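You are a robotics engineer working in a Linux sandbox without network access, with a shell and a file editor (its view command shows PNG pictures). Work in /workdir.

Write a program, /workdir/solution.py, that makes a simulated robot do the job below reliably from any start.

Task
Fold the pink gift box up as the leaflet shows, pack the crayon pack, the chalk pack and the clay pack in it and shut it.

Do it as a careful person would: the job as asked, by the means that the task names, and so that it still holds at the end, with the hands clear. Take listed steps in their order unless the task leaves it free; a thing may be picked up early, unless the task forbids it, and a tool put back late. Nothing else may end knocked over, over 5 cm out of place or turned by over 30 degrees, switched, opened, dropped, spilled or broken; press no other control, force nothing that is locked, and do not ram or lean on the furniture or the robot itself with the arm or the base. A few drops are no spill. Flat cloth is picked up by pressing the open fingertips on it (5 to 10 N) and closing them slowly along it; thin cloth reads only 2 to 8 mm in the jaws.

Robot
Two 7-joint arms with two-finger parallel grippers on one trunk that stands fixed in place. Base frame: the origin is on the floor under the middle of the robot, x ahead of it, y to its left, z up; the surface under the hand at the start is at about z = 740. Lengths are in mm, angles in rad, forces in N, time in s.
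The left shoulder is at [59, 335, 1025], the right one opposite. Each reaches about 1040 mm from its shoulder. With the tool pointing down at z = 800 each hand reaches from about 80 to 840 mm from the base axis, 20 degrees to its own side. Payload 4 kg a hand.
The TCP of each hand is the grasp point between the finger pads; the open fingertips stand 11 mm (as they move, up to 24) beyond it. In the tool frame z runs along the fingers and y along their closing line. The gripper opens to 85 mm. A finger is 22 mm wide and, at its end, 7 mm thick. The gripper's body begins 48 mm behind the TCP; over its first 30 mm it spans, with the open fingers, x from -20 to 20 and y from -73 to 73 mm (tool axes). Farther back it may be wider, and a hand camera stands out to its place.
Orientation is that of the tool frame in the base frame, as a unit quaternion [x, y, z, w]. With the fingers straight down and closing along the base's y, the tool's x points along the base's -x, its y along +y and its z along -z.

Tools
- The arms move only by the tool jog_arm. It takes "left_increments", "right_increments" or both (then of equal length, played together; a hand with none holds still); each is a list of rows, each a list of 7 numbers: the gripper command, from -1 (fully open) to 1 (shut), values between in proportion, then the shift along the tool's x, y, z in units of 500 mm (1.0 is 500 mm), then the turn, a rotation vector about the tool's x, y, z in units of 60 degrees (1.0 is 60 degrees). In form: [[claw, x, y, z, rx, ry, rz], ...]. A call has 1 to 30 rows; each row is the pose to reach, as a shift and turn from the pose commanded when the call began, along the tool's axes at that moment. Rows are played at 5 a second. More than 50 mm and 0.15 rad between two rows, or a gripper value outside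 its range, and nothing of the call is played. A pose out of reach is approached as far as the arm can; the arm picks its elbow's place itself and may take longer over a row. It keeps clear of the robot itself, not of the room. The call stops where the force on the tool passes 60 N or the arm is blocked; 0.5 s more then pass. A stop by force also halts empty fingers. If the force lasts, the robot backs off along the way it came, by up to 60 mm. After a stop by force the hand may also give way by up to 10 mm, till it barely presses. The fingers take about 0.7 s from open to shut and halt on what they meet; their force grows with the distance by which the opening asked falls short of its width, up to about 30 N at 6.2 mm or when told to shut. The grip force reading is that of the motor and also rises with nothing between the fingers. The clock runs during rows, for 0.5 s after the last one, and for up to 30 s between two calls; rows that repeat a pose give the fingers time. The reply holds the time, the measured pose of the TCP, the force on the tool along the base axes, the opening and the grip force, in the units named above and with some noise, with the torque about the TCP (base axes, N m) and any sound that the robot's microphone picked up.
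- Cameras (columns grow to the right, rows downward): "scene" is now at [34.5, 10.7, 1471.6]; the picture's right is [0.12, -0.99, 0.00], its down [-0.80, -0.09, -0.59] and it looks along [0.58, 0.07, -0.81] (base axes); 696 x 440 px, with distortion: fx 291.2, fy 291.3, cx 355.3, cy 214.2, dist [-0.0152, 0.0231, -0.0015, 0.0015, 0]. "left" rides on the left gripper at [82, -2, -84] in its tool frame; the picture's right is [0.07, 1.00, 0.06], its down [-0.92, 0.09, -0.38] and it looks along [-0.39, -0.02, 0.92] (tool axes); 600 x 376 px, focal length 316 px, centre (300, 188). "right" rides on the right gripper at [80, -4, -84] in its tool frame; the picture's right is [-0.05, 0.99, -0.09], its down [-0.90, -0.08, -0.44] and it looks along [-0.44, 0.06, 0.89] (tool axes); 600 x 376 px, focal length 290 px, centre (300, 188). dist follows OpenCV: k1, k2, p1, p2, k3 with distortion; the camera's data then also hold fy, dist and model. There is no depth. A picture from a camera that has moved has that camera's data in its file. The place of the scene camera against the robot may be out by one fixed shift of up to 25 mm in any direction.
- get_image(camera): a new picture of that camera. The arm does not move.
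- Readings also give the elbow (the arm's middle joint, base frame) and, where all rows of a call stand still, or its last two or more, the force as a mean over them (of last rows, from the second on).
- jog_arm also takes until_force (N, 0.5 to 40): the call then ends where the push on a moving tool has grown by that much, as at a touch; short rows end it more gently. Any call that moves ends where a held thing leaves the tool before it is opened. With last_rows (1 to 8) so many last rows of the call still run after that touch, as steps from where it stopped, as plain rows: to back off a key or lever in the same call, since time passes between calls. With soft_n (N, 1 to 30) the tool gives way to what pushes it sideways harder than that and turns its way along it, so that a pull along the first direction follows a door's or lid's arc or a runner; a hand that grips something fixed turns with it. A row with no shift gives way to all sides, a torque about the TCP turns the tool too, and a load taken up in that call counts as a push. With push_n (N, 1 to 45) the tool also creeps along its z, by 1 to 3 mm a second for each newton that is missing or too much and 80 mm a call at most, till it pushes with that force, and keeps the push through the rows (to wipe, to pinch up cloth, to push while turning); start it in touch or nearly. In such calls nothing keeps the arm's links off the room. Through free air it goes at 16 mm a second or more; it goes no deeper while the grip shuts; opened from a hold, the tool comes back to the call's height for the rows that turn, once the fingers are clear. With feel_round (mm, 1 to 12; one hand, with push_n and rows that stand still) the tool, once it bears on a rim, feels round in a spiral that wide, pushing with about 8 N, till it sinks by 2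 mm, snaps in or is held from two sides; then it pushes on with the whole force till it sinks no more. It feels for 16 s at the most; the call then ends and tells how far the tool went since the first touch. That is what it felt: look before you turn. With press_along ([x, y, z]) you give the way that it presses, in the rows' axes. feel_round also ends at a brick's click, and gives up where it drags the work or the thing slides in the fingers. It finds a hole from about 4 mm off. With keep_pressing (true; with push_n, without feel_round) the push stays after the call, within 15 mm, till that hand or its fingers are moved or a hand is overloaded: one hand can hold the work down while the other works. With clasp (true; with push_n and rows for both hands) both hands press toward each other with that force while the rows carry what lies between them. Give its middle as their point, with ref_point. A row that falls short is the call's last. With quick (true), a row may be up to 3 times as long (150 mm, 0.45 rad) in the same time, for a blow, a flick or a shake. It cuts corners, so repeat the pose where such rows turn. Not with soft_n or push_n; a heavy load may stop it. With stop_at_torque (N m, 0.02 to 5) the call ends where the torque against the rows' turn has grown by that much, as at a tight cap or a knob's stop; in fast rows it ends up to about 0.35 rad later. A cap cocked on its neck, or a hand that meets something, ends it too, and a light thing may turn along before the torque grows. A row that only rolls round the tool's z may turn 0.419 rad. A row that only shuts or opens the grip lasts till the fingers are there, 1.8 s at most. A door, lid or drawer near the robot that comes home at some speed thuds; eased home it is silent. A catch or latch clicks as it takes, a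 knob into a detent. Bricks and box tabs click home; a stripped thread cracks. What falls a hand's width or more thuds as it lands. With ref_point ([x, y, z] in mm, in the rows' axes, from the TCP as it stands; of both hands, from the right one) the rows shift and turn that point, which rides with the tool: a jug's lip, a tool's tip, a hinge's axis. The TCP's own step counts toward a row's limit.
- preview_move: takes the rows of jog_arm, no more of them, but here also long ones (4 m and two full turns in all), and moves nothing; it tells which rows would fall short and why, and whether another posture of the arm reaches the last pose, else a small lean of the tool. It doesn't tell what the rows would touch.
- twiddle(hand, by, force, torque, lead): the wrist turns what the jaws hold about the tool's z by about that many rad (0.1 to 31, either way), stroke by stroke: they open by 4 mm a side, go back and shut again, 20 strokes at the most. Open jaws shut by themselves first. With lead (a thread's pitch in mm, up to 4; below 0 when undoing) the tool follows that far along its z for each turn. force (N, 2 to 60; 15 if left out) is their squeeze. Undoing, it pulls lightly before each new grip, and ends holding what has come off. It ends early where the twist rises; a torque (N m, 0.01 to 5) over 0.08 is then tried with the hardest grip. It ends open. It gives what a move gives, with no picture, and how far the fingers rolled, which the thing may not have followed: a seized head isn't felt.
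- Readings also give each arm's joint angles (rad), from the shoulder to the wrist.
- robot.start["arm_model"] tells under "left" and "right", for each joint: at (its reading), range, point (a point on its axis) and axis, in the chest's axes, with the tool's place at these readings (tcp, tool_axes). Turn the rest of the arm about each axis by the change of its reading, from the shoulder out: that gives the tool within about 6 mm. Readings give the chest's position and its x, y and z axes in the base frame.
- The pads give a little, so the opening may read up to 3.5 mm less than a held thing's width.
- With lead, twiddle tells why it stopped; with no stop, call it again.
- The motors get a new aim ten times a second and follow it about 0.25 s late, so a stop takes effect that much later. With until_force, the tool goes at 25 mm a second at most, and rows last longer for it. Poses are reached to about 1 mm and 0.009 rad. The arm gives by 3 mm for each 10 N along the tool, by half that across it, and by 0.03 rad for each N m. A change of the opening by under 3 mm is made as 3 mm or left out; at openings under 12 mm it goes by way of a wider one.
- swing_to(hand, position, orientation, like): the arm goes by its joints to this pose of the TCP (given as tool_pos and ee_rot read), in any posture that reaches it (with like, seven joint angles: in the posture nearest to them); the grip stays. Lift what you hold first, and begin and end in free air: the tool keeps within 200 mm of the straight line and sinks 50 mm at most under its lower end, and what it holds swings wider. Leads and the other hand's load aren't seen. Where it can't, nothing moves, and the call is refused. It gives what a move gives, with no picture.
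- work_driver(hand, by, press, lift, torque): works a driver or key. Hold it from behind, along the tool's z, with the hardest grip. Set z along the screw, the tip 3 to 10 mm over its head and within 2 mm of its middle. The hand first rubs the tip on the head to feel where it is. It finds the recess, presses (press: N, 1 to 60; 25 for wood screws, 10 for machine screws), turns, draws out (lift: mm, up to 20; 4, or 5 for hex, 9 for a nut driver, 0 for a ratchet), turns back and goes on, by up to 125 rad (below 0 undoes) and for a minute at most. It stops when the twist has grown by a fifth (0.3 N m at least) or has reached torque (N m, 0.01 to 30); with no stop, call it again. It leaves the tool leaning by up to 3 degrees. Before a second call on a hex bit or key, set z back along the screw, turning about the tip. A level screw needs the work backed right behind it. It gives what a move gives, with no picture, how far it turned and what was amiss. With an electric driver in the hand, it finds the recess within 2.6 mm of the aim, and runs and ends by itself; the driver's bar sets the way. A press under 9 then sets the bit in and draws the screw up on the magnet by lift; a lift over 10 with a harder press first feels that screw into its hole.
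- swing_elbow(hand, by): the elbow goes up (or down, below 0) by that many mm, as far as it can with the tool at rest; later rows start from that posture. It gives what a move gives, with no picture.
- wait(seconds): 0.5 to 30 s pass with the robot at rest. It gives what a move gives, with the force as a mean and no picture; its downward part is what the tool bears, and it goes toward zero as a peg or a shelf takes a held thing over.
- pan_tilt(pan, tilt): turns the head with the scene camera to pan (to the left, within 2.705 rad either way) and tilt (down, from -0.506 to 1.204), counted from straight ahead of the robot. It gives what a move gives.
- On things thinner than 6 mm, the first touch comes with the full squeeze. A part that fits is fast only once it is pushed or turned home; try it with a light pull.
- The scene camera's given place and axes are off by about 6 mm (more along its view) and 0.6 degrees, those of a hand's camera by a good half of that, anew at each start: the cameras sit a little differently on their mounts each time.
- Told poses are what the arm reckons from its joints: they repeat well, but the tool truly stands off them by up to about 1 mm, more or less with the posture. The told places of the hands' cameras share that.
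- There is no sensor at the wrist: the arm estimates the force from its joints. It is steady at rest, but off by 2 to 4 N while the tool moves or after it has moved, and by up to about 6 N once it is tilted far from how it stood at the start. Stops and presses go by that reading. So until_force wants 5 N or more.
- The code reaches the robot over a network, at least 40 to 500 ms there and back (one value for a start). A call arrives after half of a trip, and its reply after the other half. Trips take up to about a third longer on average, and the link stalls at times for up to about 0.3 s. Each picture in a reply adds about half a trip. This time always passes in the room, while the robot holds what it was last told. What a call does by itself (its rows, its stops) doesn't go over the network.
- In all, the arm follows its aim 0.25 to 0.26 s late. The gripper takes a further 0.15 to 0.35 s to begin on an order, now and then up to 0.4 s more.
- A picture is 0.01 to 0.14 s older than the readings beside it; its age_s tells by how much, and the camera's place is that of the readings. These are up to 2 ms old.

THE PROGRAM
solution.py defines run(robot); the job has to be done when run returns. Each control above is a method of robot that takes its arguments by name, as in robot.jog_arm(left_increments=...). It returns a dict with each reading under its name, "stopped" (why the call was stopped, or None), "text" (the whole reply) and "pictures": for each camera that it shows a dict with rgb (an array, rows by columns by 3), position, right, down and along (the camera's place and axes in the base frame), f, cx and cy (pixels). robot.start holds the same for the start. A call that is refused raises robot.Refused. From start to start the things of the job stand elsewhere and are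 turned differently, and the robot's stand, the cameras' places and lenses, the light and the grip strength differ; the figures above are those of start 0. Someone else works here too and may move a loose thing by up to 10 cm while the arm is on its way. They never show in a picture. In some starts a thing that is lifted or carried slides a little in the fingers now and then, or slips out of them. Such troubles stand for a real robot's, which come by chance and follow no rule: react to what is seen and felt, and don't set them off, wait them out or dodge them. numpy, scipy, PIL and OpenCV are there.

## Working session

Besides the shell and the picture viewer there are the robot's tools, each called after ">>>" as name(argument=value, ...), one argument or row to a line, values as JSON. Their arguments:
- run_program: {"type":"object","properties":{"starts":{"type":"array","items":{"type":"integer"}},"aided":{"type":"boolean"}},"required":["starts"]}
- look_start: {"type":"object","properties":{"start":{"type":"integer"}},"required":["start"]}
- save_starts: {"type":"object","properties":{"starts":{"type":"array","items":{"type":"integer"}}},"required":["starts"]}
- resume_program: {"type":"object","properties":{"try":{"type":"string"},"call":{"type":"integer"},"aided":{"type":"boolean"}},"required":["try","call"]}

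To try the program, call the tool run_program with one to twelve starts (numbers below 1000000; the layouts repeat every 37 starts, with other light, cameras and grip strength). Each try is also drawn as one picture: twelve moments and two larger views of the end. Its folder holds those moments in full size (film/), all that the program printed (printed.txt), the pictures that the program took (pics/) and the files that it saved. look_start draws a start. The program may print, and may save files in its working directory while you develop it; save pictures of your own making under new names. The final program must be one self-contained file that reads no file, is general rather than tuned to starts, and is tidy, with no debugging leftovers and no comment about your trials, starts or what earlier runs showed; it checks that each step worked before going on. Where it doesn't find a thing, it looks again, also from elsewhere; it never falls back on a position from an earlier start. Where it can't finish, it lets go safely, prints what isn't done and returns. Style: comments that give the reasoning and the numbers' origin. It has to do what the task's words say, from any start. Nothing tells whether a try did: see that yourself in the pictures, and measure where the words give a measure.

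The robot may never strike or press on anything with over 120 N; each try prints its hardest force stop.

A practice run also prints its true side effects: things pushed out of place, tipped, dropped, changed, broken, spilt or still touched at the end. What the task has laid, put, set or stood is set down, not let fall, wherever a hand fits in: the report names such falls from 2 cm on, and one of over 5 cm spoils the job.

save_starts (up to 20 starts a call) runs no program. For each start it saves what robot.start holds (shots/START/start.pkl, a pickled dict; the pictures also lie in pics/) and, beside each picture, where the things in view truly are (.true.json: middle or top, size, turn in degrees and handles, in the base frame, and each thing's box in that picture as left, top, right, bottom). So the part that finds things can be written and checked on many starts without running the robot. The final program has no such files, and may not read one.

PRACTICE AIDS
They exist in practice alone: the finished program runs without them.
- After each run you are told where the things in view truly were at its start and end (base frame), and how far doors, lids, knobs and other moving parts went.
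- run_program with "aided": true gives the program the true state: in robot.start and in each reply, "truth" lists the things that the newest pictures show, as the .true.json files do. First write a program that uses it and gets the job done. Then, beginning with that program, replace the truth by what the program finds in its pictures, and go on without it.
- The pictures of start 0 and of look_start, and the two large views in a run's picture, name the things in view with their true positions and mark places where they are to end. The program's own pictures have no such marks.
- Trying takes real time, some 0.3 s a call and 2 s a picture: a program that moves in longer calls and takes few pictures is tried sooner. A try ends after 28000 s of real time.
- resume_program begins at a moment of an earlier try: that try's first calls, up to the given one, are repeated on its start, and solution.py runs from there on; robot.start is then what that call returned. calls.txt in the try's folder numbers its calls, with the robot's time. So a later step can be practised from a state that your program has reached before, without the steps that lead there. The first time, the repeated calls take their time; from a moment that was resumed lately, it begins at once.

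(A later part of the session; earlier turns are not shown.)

```bash
cd /workdir && cat mk.sh last.sh && cat dev/lib0.py dev/lib1.py
```

```text
cd /workdir; cat dev/lib0.py dev/lib1.py dev/steps.py dev/${1:-main}.py > solution.py
python3 dev/mock.py 2>&1 | tail -4
d=$(ls -d /workdir/runs/* | tail -1); cat $d/log.txt
import numpy as np, cv2, json, pickle
from scipy.spatial.transform import Rotation as Rot, Slerp
A=np.array
def unit(v):
    v=A(v,float); return v/np.linalg.norm(v)
def frame(z,x=None,y=None):
    z=unit(z)
    if x is not None:
        y=unit(np.cross(z,x)); x=np.cross(y,z)
    else:
        x=unit(np.cross(y,z)); y=np.cross(z,x)
    return np.column_stack([x,y,z])
class Bot:
    def __init__(s,robot):
        s.r=robot; s.last=robot.start; s.cmd={}; s.g={}
        for h in('left','right'):
            s.cmd[h]=s.pose(h); s.g[h]=1. if s.last[h+"_opening"]<12 else float(np.clip(1-2*s.last[h+"_opening"]/85,-1,1))
    def pose(s,h):
        return A(s.last[h+'_tool_pos'],float),Rot.from_quat(s.last[h+'_ee_rot']).as_matrix()
    def force(s,h): return A(s.last[h+'_contact_force'],float)
    def swing(s,h,p,R,like=None):
        kw={} if like is None else {'like':list(like)}
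        s.last=s.r.swing_to(hand=h,position=list(map(float,p)),orientation=Rot.from_matrix(R).as_quat().tolist(),**kw)
        s.cmd[h]=(A(p,float),R)
    def move(s,step=40,turn=.13,**kw):
        """left=/right=: list of (p,R,g) waypoints of equal length"""
        W={h:kw.pop(h) for h in('left','right') if h in kw}
        n=len(next(iter(W.values()))); rows={h:[] for h in W}
        cur={h:(*s.cmd[h],s.g[h]) for h in W}
        for i in range(n):
            nx={h:tuple(c if w is None else w for w,c in zip(W[h][i],cur[h])) for h in W}
            k=1
            for h in W:
                k=max(k,int(np.ceil(np.linalg.norm(A(nx[h][0])-cur[h][0])/step)),int(np.ceil(Rot.from_matrix(cur[h][1].T@nx[h][1]).magnitude()/turn)))
            for h in W:
                rv=Rot.from_matrix(cur[h][1].T@nx[h][1]).as_rotvec()
                for j in range(1,k+1):
                    t=j/k
                    rows[h].append((cur[h][0]+(A(nx[h][0])-cur[h][0])*t,cur[h][1]@Rot.from_rotvec(rv*t).as_matrix(),nx[h][2]))
                cur[h]=(A(nx[h][0],float),nx[h][1],nx[h][2])
        N=len(next(iter(rows.values()))); a=0
        while a<N:
            args={}; old=dict(s.cmd)
            for h in rows:
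                p0,R0=s.cmd[h]
                args[h+'_increments']=[[float(g),*(R0.T@(p-p0)/500).tolist(),*(Rot.from_matrix(R0.T@R).as_rotvec()/(np.pi/3)).tolist()] for p,R,g in rows[h][a:a+30]]
            s.last=s.r.jog_arm(**args,**kw); st=s.last['stopped']
            for h in rows:
                p,R,g=rows[h][a:a+30][-1]; s.g[h]=g
                s.cmd[h]=s.pose(h) if (st or 'push_n' in kw) else (p,R)
                m=s.pose(h); e=np.linalg.norm(m[0]-s.cmd[h][0]); an=Rot.from_matrix(m[1].T@s.cmd[h][1]).magnitude()
                if e>4+.9*np.linalg.norm(s.force(h)) or an>.03+.004*np.linalg.norm(s.force(h)):
                    print('  SHORT',h,round(e,1),round(an,3),s.last[h+'_joint angles']); s.cmd[h]=m
            if st:
                print('  STOP',st)
                for h in old: s.cmd[h]=s.pose(h)
                if 'left the tool' not in st: return False
                a+=int(re.search(r'row (\d+)',st).group(1))-1
                for h in old: rows.setdefault(h,[(*old[h],s.g[h])]*N)
            else: a+=30
        return True
    def pic(s,c):
        r=s.r.get_image(camera=c); s.lastpic=r; return r['pictures'][c]
import re,builtins
def print(*a): builtins.print(*a,file=open('log.txt','a'))
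rad=np.radians
def gcmd(w): return 1-2*w/85
def tiplen(w): return 11+np.sqrt(57.5**2-(w/2-5.5)**2)-44
SH={'back wall':'B','front wall':'F','left outer wall':'LO','right outer wall':'RO','left back ear':'lbe','right back ear':'rbe','left front ear':'lfe','right front ear':'rfe','left wall top':'LT','right wall top':'RT','lid':'lid','left inner wall':'LI','right inner wall':'RI','left lid wing':'lw','right lid wing':'rw','tuck flap':'tk'}
def Rz(a): return Rot.from_rotvec([0,0,a]).as_matrix()
def Ry(a): return Rot.from_rotvec([0,a,0]).as_matrix()
def Rx(a): return Rot.from_rotvec([a,0,0]).as_matrix()
class Dev(Bot):
    def truth(s): return {t['name']:t for t in s.last.get('truth',[])}
    def locate(s):
        T=s.truth(); B=T['pink gift box']
        s.Rb=Rz(rad(B['yaw']+90)); s.pb=A([*B['centre'][:2],B['centre'][2]-1.5])
        M={'back wall':(56.6,0),'front wall':(-56.6,0),'left outer wall':(0,93.3),'right outer wall':(0,-93.3)}
        X=[(m,T['pink gift box '+k]['pivot']) for k,m in M.items() if 'pink gift box '+k in T]+[((0,0),B['centre'])]
        m=A([x[0] for x in X]);p=A([x[1][:2] for x in X])
        if len(X)>=4:
            m0=m-m.mean(0);p0=p-p.mean(0)
            a=np.arctan2((m0[:,0]*p0[:,1]-m0[:,1]*p0[:,0]).sum(),(m0*p0).sum()); a=(a+rad(B['yaw']+90))/2; s.Rb=Rz(a)
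        s.pb[:2]=(p-m@s.Rb[:2,:2].T).mean(0)
        s.pb[2]=(B['centre'][2]-1.5+B['foot_top_z'][0])/2
    def P(s,pt,R,w=0,loc=(0,0,0)):
        """pose with the tip-frame point loc at box point pt"""
        Rw=s.Rb@R
        return (s.pb+s.Rb@A(pt,float)-Rw@(A(loc,float)+[0,0,tiplen(w)]),Rw,gcmd(w))
    def log(s,tag=''):
        T=s.truth(); o=f"{tag} t={s.last['time_s']}"
        if 'pink gift box' in T:
            B=T['pink gift box']; o+=f" box{(s.Rb.T@(A(B['centre'])-s.pb)).round().astype(int).tolist()} y{B['yaw']+90:.0f} t{B['tilt']:.0f}"
        o+=' '+' '.join(f"{SH[k[14:]]}={t['now']:.0f}" for k,t in T.items() if k[14:] in SH and abs(t['now'])>2.5)
        for h in('left','right'):
            p,R=s.pose(h); tip=s.Rb.T@(p+R[:,2]*tiplen(max(0,s.last[h+'_opening']))-s.pb)
            o+=f" |{h[0]} "+','.join(f'{x:.1f}' for x in tip)+' F'+','.join(f'{x:.0f}' for x in s.Rb.T@s.force(h))
            e=np.linalg.norm(p-s.cmd[h][0]); a=Rot.from_matrix(R.T@s.cmd[h][1]).magnitude()
            o+=f" w{s.last[h+'_opening']:.1f}"
        ex=[l for l in s.last['text'].split('\n') if not re.match(r'(time_s|left|right|chest|head)',l)]
        print(o,*[e[:110] for e in ex])
    def go(s,tag='',**kw):
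        r=s.move(**kw)
        if tag: s.log(tag)
        return r
HAND={1:'left',-1:'right'}
def lean(du,dv,x): return frame(-A([np.tan(rad(du)),np.tan(rad(dv)),1]),x=x)
def low(R,w=0):
    """lowest fingertip corner"""
    return (-11*np.sign(R[2,0]),-(w/2+6)*np.sign(R[2,1]),0)
def farc(a,r,v,z0=1.5): return A([-56.6-r*np.cos(rad(a)),v,z0+r*np.sin(rad(a))])
def fR(s,a,side):
    """gripper on the front wall at fold angle a, leaning to its own side"""
    return Ry(rad(a-90))@lean(0,s*side,[0,-s,0])
def farc(a,r,v,z0=1.5): return A([-56.6-r*np.cos(rad(a)),v,z0+r*np.sin(rad(a))])
def fR(s,a,side): return Ry(rad(a-90))@lean(0,s*side,[0,-s,0])
def rng(a,b,d=6): return np.linspace(a,b,int(abs(b-a)/d)+2)[1:]
def wait(b,t):
    while t>0: b.last=b.r.wait(seconds=min(t,30)); t-=30
DOWN=frame([0,0,-1],x=[-1,0,0])
def tool(du,dv): return Ry(rad(du))@Rx(rad(-dv))@DOWN
TIP=A([(x,y*k,z) for x in(-11,11) for k in(-1,1) for y,z in((6.5,0),(13,-6))])
def ear(b,s,e,end=162):
    h=HAND[s]
    def P(t,gap=0,up=0,rho=38):
        R=tool(-22*np.clip(t/90,0,1),s*42) if e>0 else tool(8*np.clip(t/90,0,1),s*30)
        c,n=np.cos(rad(t)),np.sin(rad(t)); d=A([-e*n,s*c,0]); nn=A([-e*c,-s*n,0])
        return b.P(A([e*56.6,s*90,15+up])+rho*d-nn*(1.5+gap+(TIP@R.T@nn).max()),R)
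    b.move(**{h:[P(0,25,70,85),P(0,25,0,70),P(0,25)]})
    b.move(**{h:[P(t) for t in rng(0,45,9)]})
    b.move(**{h:[P(t) for t in rng(45,100,9)]})
    b.move(**{h:[P(t) for t in rng(100,end,9)]}); wait(b,10)
    b.go('off',**{h:[P(t) for t in rng(end,80,12)]+[P(80,15,70)]})
def barc(a,r,v,z0=1.5): return farc(a,r,v,z0)+[113.2,0,0]
```

```bash
cd /workdir && cat dev/steps.py dev/main.py && ls dev runs
```

```text
def walls(b):
    w=60; loc=(0,w/2,0); V=25; L=170.8
    RV=lambda t:fR(1,90-t,0)
    H=lean(35,-45,[0,1,0]); hold=lambda z,v=0:b.P([86,v,z],H,0,low(H))
    b.move(left=[b.P([-125,100,150],RV(7),w,loc)],right=[hold(150,-120)])
    b.move(left=[b.P([-122,V,10],RV(7),w,loc)],right=[hold(20)])
    b.move(left=[b.P([-122,V,-.5],RV(7),w,loc)],right=[hold(-17)],step=4)
    b.move(left=[b.P(barc(0,L-9,V,-.5),RV(7),w,loc)],step=5)
    b.go('lift',left=[b.P(barc(a,L-9,V,1),RV(7),w,loc) for a in rng(0,40,2.5)])
    b.move(left=[b.P(barc(a,L+r,V,1),RV(7),w,loc) for a,r in((32,-7),(24,-5),(18,-3),(16,12))],step=8)
    b.move(left=[b.P([u,V,z],RV(7),w,loc) for u,z in((-125,30),(-125,4),(-101,4))],step=10)
    tip=lambda a:barc(a,L-9,V)+[0,0,-18]
    b.go('up',left=[b.P(tip(a),RV(7),w,loc) for a in rng(8,50,3)])
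    b.go('up',left=[b.P(tip(a),RV(7*(90-a)/40),w,loc) for a in rng(50,89,4)])
    def G(t,dz=0,a=None,w=0):
        a=max(90,t-10) if a is None else a
        return b.P(farc(a,33,V)+[113.2*(1-np.cos(rad(t))),0,113.2*np.sin(rad(t))+dz],fR(1,a,20),w)
    b.pb+=b.Rb[:,0]*3
    b.move(left=[b.P(barc(90,147,V)-[1.5,0,0],fR(1,90,20*k/5),x,(0,x/2,0)) for k,x in enumerate((52,44,36,28,18,10))]+[G(90)]*3)
    b.move(left=[G(t,-7) for t in rng(90,97)])
    b.move(right=[hold(20),hold(40,-250)])
    def D(t,du,dz=0): p,R,g=G(t,dz); return p-b.Rb[:,0]*du,R,g
    b.go('over',left=[G(t,-6) for t in rng(97,122)]+[D(t,5*(t-122),-3) for t in rng(122,137,2)]+[D(137,68,-1)]); wait(b,8)
    b.move(left=[D(t,68*(t-120)/17) for t in rng(137,120)]+[G(t,-4) for t in rng(120,70)])
    b.go('back',left=[G(t,-4*t/70) for t in rng(70,0)])
    b.go('over',left=[G(0,-3,a) for a in rng(90,140)])
    b.go('over',left=[G(0,-8,150)]); b.go('over',left=[G(0,-13,154)]); wait(b,10)
    b.go('back',left=[G(0,-5,a) for a in rng(154,91)])
def swap(b,s):
    G=lambda w,back=0,dz=0:b.P([-56.6,s*40,27+dz],fR(s,90,35),w,(0,0,back))
    h=HAND[s]; o=HAND[-s]
    b.go('take',**{h:[G(24,110),G(24,50),G(24)]+[G(0)]*4+[G(0,0,-5)]})
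    p,R=b.cmd[o]; b.go('let',**{o:[(p+[0,0,4],R,gcmd(24))]*3+[(p-R[:,2]*70,R,gcmd(24))]})
def nudge(b,s):
    h=HAND[s]; R=tool(25,45*s)
    b.move(**{h:[b.P([20,s*190,90],R),b.P([115,s*190,60],R),b.P([105,s*70,25],R)]})
    b.move(**{h:[b.P([66,s*70,25],R)]},step=10)
    b.move(**{h:[b.P([90,s*70,25],R),b.P([100,s*200,60],R)]},step=20)
def side1(b,s):
    h=HAND[s]; w=44; U=-3
    def P(v,z,t,w=w,f=1): return b.P([U,s*v,z],tool(0,s*t),w,(0,f*s*w/2,0))
    go=lambda tag,W,**k:b.go(tag,**{h:W},**k)
    arc=lambda a,r:(154.5+r*np.cos(rad(a)),1+r*np.sin(rad(a)))
    go('',[P(222,90,7),P(222,12,7)])
    go('',[P(222,-1,7),P(205,-1,7)],step=5)
    go('lift',[P(*arc(a,50-a/20),7) for a in rng(0,60,5)])
    go('',[P(*arc(a,r),7) for a,r in((50,50),(40,53),(30,56),(28,72))],step=8)
    go('',[P(222,3,7),P(200,3,7)],step=8)
    go('up',[P(arc(a,52)[0],arc(a,52)[1]-16,7) for a in rng(22,88,6)])
def side2(b,s,first):
    h=HAND[s]; U=-3
    def P(v,z,t,w,f=1): return b.P([U,s*v,z],tool(0,s*t),w,(0,f*s*w/2,0))
    go=lambda tag,W,**k:b.go(tag,**{h:W},**k)
    G=lambda a,w=0,up=0:P(93.3+61*np.cos(rad(a))+2,1.5+61*np.sin(rad(a))+27+up,0,w,0)
    go('',[P(157,39,0,x) for x in(44,36,28,20,12)]+[G(10)]*3)
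    go('raise',[G(a) for a in rng(10,60)])
    go('raise',[G(a) for a in rng(60,94)]); wait(b,10)
    go('back',[G(a) for a in rng(94,55)])
    go('open',[G(55,42)]*3+[G(55,42,40),P(155,120,25,42,-1),P(155,85,25,42,-1)])
    go('r1',[P(v,z,25,42,-1) for v,z in((120,90),(90,90),(70,85))],step=8)
    go('r2',[P(v,z,25,42,-1) for v,z in((60,75),(58,61))],step=6)
    if first:
        o=HAND[-s]; p,R=b.cmd[o]; E=lambda u,z:b.P([u,-s*89,z],fR(-s,68,15),0)
        b.go('let',**{o:[(p+[0,0,4],R,gcmd(24))]*3+[(p-R[:,2]*70,R,gcmd(24))]+[E(10,80)]*3})
        b.go('ear',**{o:[E(14,56),E(8,48),E(8,38)]},step=4)
    go('r3',[P(96,z,t,42) for z,t in((36,18),(30,10),(26,0))],step=5)
    go('r4',[P(96,26,0,x) for x in(36,36,30,30,24,24,18,18,18)])
    go('r5',[P(90,26,0,0,0)]*5)
    go('down',[P(90,12,0,0,0)],step=3)
    go('open',[P(90,22,0,30,0)]*5)
def ears(b,s):
    ear(b,s,-1,158); b.move(**{HAND[s]:[b.P([0,s*200,80],tool(0,s*42))]}); ear(b,s,1,164)
def run(robot):
    b=Dev(robot); b.locate(); z=b.pb[2]
    walls(b); b.locate(); b.pb[2]=z
    ears(b,-1); swap(b,-1); ears(b,1); nudge(b,1); side1(b,1); side2(b,1,True)
dev:
e1.py
e2.py
e3.py
e4.py
e5.py
e6.py
geo.py
lib0.py
lib1.py
main.py
maps.py
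mock.py
ortho.py
s1.py
s2.py
s3.py
s4.py
s5.py
sheet.py
steps.py

runs:
003_start0
004_start30
005_start3
006_start3
007_start3
008_start30
009_start30
010_start30
011_start30
012_start30
013_start0
014_start0
015_start30
016_start30
017_start30
018_start30
019_start30
020_start30
021_start30
022_start30
023_start30
024_start30
025_start30
026_start30
027_start30
028_start30
029_start30
030_start30
031_start30
032_start30
033_start30
034_start30
```

```bash
cd /workdir && ls runs/034_start30 runs/034_start30/film runs/029_start30 && cat runs/034_start30/log.txt | cut -c1-260 && cat runs/033_start30/log.txt | cut -c1-260
```

```text
runs/029_start30:
calls.txt
film
film.png
log.txt
pics
printed.txt
solution.py

runs/034_start30:
calls.txt
film
film.png
log.txt
pics
printed.txt
solution.py

runs/034_start30/film:
00_0s.png
01_14s.png
02_31s.png
03_48s.png
04_79s.png
05_97s.png
06_123s.png
07_140s.png
08_179s.png
09_202s.png
10_239s.png
11_254s.png
lift t=14.5 box[14, 1, 35] y-2 t36 B=36 F=6 |l -42.1,25.8,109.2 F-8,1,3 w62.1 |r 88.9,10.3,9.3 F-6,-5,24 w0.0
  STOP stopped in row 3 (left hand): the held thing left the tool; the commanded pose is now the measured one
up t=26.0 box[24, 2, 44] y-3 t48 B=47 F=5 |l -17.8,25.6,111.6 F-2,1,0 w59.7 |r 90.9,10.8,9.2 F-2,-5,25 w0.0
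up t=28.8 box[58, 2, 58] y-3 t86 B=86 F=4 |l 83.6,26.0,145.5 F-2,1,-0 w59.1 |r 90.8,10.7,9.0 F-3,-5,25 w0.0
over t=39.5 box[28, 2, 42] y-2 t137 F=-8 B=135 |l 91.4,25.2,106.2 F-1,-0,0 w3.3 |r 85.2,-240.4,48.3 F-1,-2,3 w0.0
back t=54.9 box[2, 1, 2] y-2 t0 F=88 B=67 |l -55.6,24.6,35.1 F-0,-0,2 w3.3 |r 85.3,-240.4,48.3 F-2,-2,2 w0.0
over t=57.5 box[2, 2, 2] y-2 t0 F=138 lfe=-3 B=52 rfe=-3 |l -29.6,25.5,23.4 F-3,3,8 w3.3 |r 85.2,-240.3,48.5 F-4,-1,0 w0.0
over t=58.8 box[3, 1, 2] y-2 t0 F=144 lfe=-11 B=25 rfe=-11 |l -27.6,25.2,21.2 F-7,3,23 w5.1 |r 84.9,-240.6,48.5 F-4,-1,1 w0.0
over t=59.8 box[5, 1, 2] y-2 t0 F=148 lfe=-22 rfe=-22 |l -23.6,24.9,19.3 F-9,3,38 w4.5 |r 84.6,-240.7,48.7 F-2,-2,0 w0.0
back t=73.7 box[1, 1, 2] y-2 t0 F=91 lfe=-17 rfe=-17 B=9 |l -54.8,24.9,34.1 F-1,0,11 w2.7 |r 85.1,-240.6,48.2 F-3,-2,1 w0.0
off t=100.1 box[0, 0, 2] y-2 t0 F=91 lfe=-17 rfe=94 B=9 |l -54.9,23.8,33.9 F-1,0,11 w2.7 |r -23.9,-122.6,83.2 F-2,0,1 w0.0
off t=126.0 box[0, 0, 2] y-2 t0 F=91 lfe=-17 rfe=94 B=9 |l -54.9,23.7,33.9 F-0,-0,11 w2.7 |r 23.7,-120.7,83.4 F-1,-1,-1 w0.0
take t=132.4 box[0, 0, 2] y-2 t0 F=90 rfe=94 lfe=-17 B=9 |l -55.5,23.7,33.8 F-2,-0,11 w3.3 |r -55.9,-40.6,23.8 F-2,-4,10 w3.3
let t=134.2 box[0, 0, 2] y-2 t0 rfe=94 F=90 lfe=-17 B=9 |l -54.2,48.6,96.0 F-1,1,-2 w24.0 |r -56.1,-40.3,23.8 F-2,-5,9 w2.7
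off t=158.3 box[0, 1, 2] y-2 t0 rfe=94 F=90 lfe=94 B=9 |l -22.5,123.6,85.7 F1,1,-2 w0.0 |r -56.0,-39.4,23.3 F-2,-2,8 w2.7
  STOP stopped in row 10 (left hand): the arm was blocked (upper arm on something outside); the commanded pose is now the measured one
off t=183.0 box[0, 2, 2] y-2 t0 rfe=94 lfe=94 F=90 B=10 |l 22.6,87.9,30.3 F2,2,-1 w0.0 |r -56.1,-38.2,23.3 F-2,-2,2 w2.7 the left upper arm leant on something, up to 60 N hardest press of base, trunk or arm so far: 59 N stops so far: 1 stopped in row 10 (left 
lift t=199.8 box[-1, -3, 2] y-2 t0 rfe=94 LI=50 F=90 LT=6 lfe=94 B=13 |l -2.2,161.9,49.1 F-1,9,10 w47.7 |r -57.2,-42.6,22.9 F-3,-7,5 w3.3 hardest press of base, trunk or arm so far: 59 N stops so far: 1
up t=208.2 box[0, 0, 2] y-2 t0 LI=67 rfe=94 LT=13 F=90 LO=9 lfe=94 B=14 |l -2.6,135.1,39.7 F0,4,0 w45.6 |r -56.1,-39.9,23.0 F-1,-4,3 w3.3 hardest press of base, trunk or arm so far: 59 N stops so far: 1
raise t=213.3 box[0, 1, 2] y-2 t0 LI=29 rfe=94 F=90 LO=60 lfe=94 B=14 |l -3.1,126.1,81.1 F-0,2,0 w2.7 |r -56.3,-39.0,22.9 F-0,-3,3 w3.3 hardest press of base, trunk or arm so far: 59 N stops so far: 1
raise t=215.3 box[0, 0, 2] y-2 t0 LI=3 rfe=94 F=90 LO=91 lfe=94 B=14 |l -3.0,92.2,89.8 F-1,4,2 w3.3 |r -55.9,-39.6,22.8 F-2,-4,2 w3.3 hardest press of base, trunk or arm so far: 59 N stops so far: 1
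back t=228.4 box[0, 1, 2] y-2 t0 LI=32 rfe=94 LT=3 F=90 LO=55 lfe=94 B=14 |l -3.3,130.2,78.5 F-0,-0,3 w2.7 |r -56.1,-38.8,22.7 F-2,-3,3 w2.7 hardest press of base, trunk or arm so far: 59 N stops so far: 1
open t=231.0 box[0, 1, 2] y-2 t0 rfe=94 LI=48 F=90 LT=6 LO=35 lfe=94 B=14 |l -3.0,174.0,76.5 F2,2,3 w42.0 |r -56.5,-38.8,22.8 F-2,-2,1 w2.7 hardest press of base, trunk or arm so far: 59 N stops so far: 1
r1 t=234.3 box[0, 1, 2] y-2 t0 LI=45 LT=8 rfe=94 F=90 LO=90 lfe=94 B=14 |l -3.7,89.1,75.8 F-1,1,-0 w41.7 |r -56.5,-38.8,22.9 F-2,-2,2 w2.7 hardest press of base, trunk or arm so far: 59 N stops so far: 1
r2 t=236.3 box[0, 1, 2] y-2 t0 LT=14 LI=84 LO=90 rfe=94 lfe=94 F=90 B=14 |l -3.0,76.7,52.3 F0,0,3 w42.0 |r -56.4,-38.7,22.7 F-2,-3,2 w2.7 hardest press of base, trunk or arm so far: 59 N stops so far: 1
let t=239.3 box[0, 1, 2] y-2 t0 LT=11 LI=87 LO=90 lfe=94 rfe=94 F=89 |l -3.2,76.6,52.3 F0,-1,2 w42.3 |r 9.2,-88.9,79.6 F-2,1,2 w0.0 hardest press of base, trunk or arm so far: 59 N stops so far: 1
ear t=242.8 box[0, 1, 2] y-2 t0 LT=10 LI=88 LO=90 rfe=94 lfe=94 F=90 |l -3.2,76.6,52.2 F-0,-0,2 w42.3 |r 8.3,-89.1,38.2 F-0,0,6 w0.0 hardest press of base, trunk or arm so far: 59 N stops so far: 1
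r3 t=244.8 box[-1, 0, 2] y-3 t0 LI=127 LT=9 LO=88 lfe=94 rfe=94 F=90 |l -2.9,74.7,26.6 F-1,-0,-1 w42.3 |r 8.0,-89.2,37.5 F-0,1,3 w0.0 hardest press of base, trunk or arm so far: 59 N stops so far: 1
r4 t=247.5 box[-1, 3, 2] y-2 t0 LI=136 LT=23 LO=90 lfe=90 rfe=92 F=91 |l -3.2,86.8,25.2 F-1,-0,-2 w20.4 |r 8.0,-89.2,37.8 F-1,-0,4 w0.0 hardest press of base, trunk or arm so far: 59 N stops so far: 1
r5 t=249.3 box[-1, 4, 2] y-2 t0 LT=35 LI=132 LO=91 lfe=90 rfe=92 F=91 |l -3.6,90.2,25.4 F-2,1,-2 w15.3 |r 8.0,-89.3,37.9 F-1,-0,4 w0.0 hardest press of base, trunk or arm so far: 59 N stops so far: 1
down t=251.7 box[-1, 3, 2] y-2 t0 LI=122 LO=90 LT=58 lfe=90 rfe=93 F=91 |l -2.5,92.9,19.7 F-6,8,19 w9.3 |r 7.9,-89.3,37.9 F-1,-0,3 w0.0 hardest press of base, trunk or arm so far: 59 N stops so far: 1
open t=253.5 box[-2, 9, 2] y-3 t0 LI=112 LO=88 LT=40 lfe=89 rfe=94 F=91 |l -3.7,89.4,21.6 F-1,1,-1 w30.3 |r 8.0,-89.2,37.6 F-0,-1,4 w0.0 hardest press of base, trunk or arm so far: 59 N stops so far: 1
cage t=200.5 box[1, 0, 6] y-2 t3 RO=90 RI=122 RT=49 rfe=90 F=91 lfe=-1 B=81 lid=10 |l -55.2,22.5,21.9 F2,-0,-2 w3.3 |r 7.0,-88.3,2.9 F-6,1,12 w24.3
Loff t=203.3 box[1, 0, 2] y-2 t0 RO=90 RI=122 RT=49 rfe=90 lfe=-1 B=81 F=83 lid=10 |l -54.8,74.3,97.2 F1,-0,-2 w24.0 |r 7.9,-89.0,2.1 F-5,1,11 w24.0
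over t=207.6 box[4, -5, 2] y-2 t0 RO=90 RI=121 RT=49 rfe=90 F=82 B=81 lid=11 lfe=-1 |l -32.2,-109.6,72.7 F-1,5,-2 w0.0 |r 11.1,-91.7,1.7 F-2,-5,12 w24.3
press t=209.2 box[4, -5, 2] y-2 t0 RO=90 RI=112 RT=58 rfe=90 F=82 B=81 lid=11 lfe=-1 |l -32.6,-111.1,68.7 F-3,2,14 w0.0 |r 11.3,-91.1,1.6 F1,-4,8 w24.3
press t=210.7 box[4, -5, 2] y-2 t0 RO=89 RI=101 RT=70 rfe=89 F=82 B=82 lid=11 lfe=-1 |l -32.2,-111.4,67.7 F-4,3,31 w0.0 |r 11.4,-91.0,1.7 F1,-3,8 w24.3
press t=212.1 box[4, -5, 2] y-2 t0 RI=96 RO=89 RT=75 rfe=89 F=82 B=82 lid=11 lfe=-1 |l -32.2,-111.8,67.6 F-5,5,49 w0.0 |r 11.4,-91.0,1.8 F2,-3,8 w24.3
w t=222.9 box[4, -6, 2] y-2 t0 RI=95 RO=89 RT=76 rfe=89 F=83 B=82 lid=10 lfe=-1 |l -31.7,-112.5,67.5 F-4,4,49 w0.0 |r 11.7,-91.3,1.7 F2,-3,7 w24.3
pinch t=225.3 box[4, -6, 2] y-2 t0 RO=90 RI=104 RT=71 rfe=89 F=83 B=82 lid=10 lfe=-1 |l -31.8,-112.3,67.7 F-4,4,49 w0.0 |r 11.4,-92.7,2.4 F0,-4,5 w14.7
off t=227.1 box[4, -1, 2] y-3 t0 RO=90 RI=111 RT=69 rfe=90 F=83 lid=9 B=83 lfe=-1 |l -31.8,-3.8,112.3 F0,1,-2 w0.0 |r 9.3,-90.8,2.3 F-2,-2,7 w9.3
open t=229.0 box[4, 2, 2] y-3 t0 RO=89 RI=107 RT=62 rfe=89 F=83 lid=10 B=82 lfe=-1 |l -31.7,-3.4,111.9 F0,1,-2 w0.0 |r 9.4,-90.5,1.6 F-2,0,6 w41.1
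```

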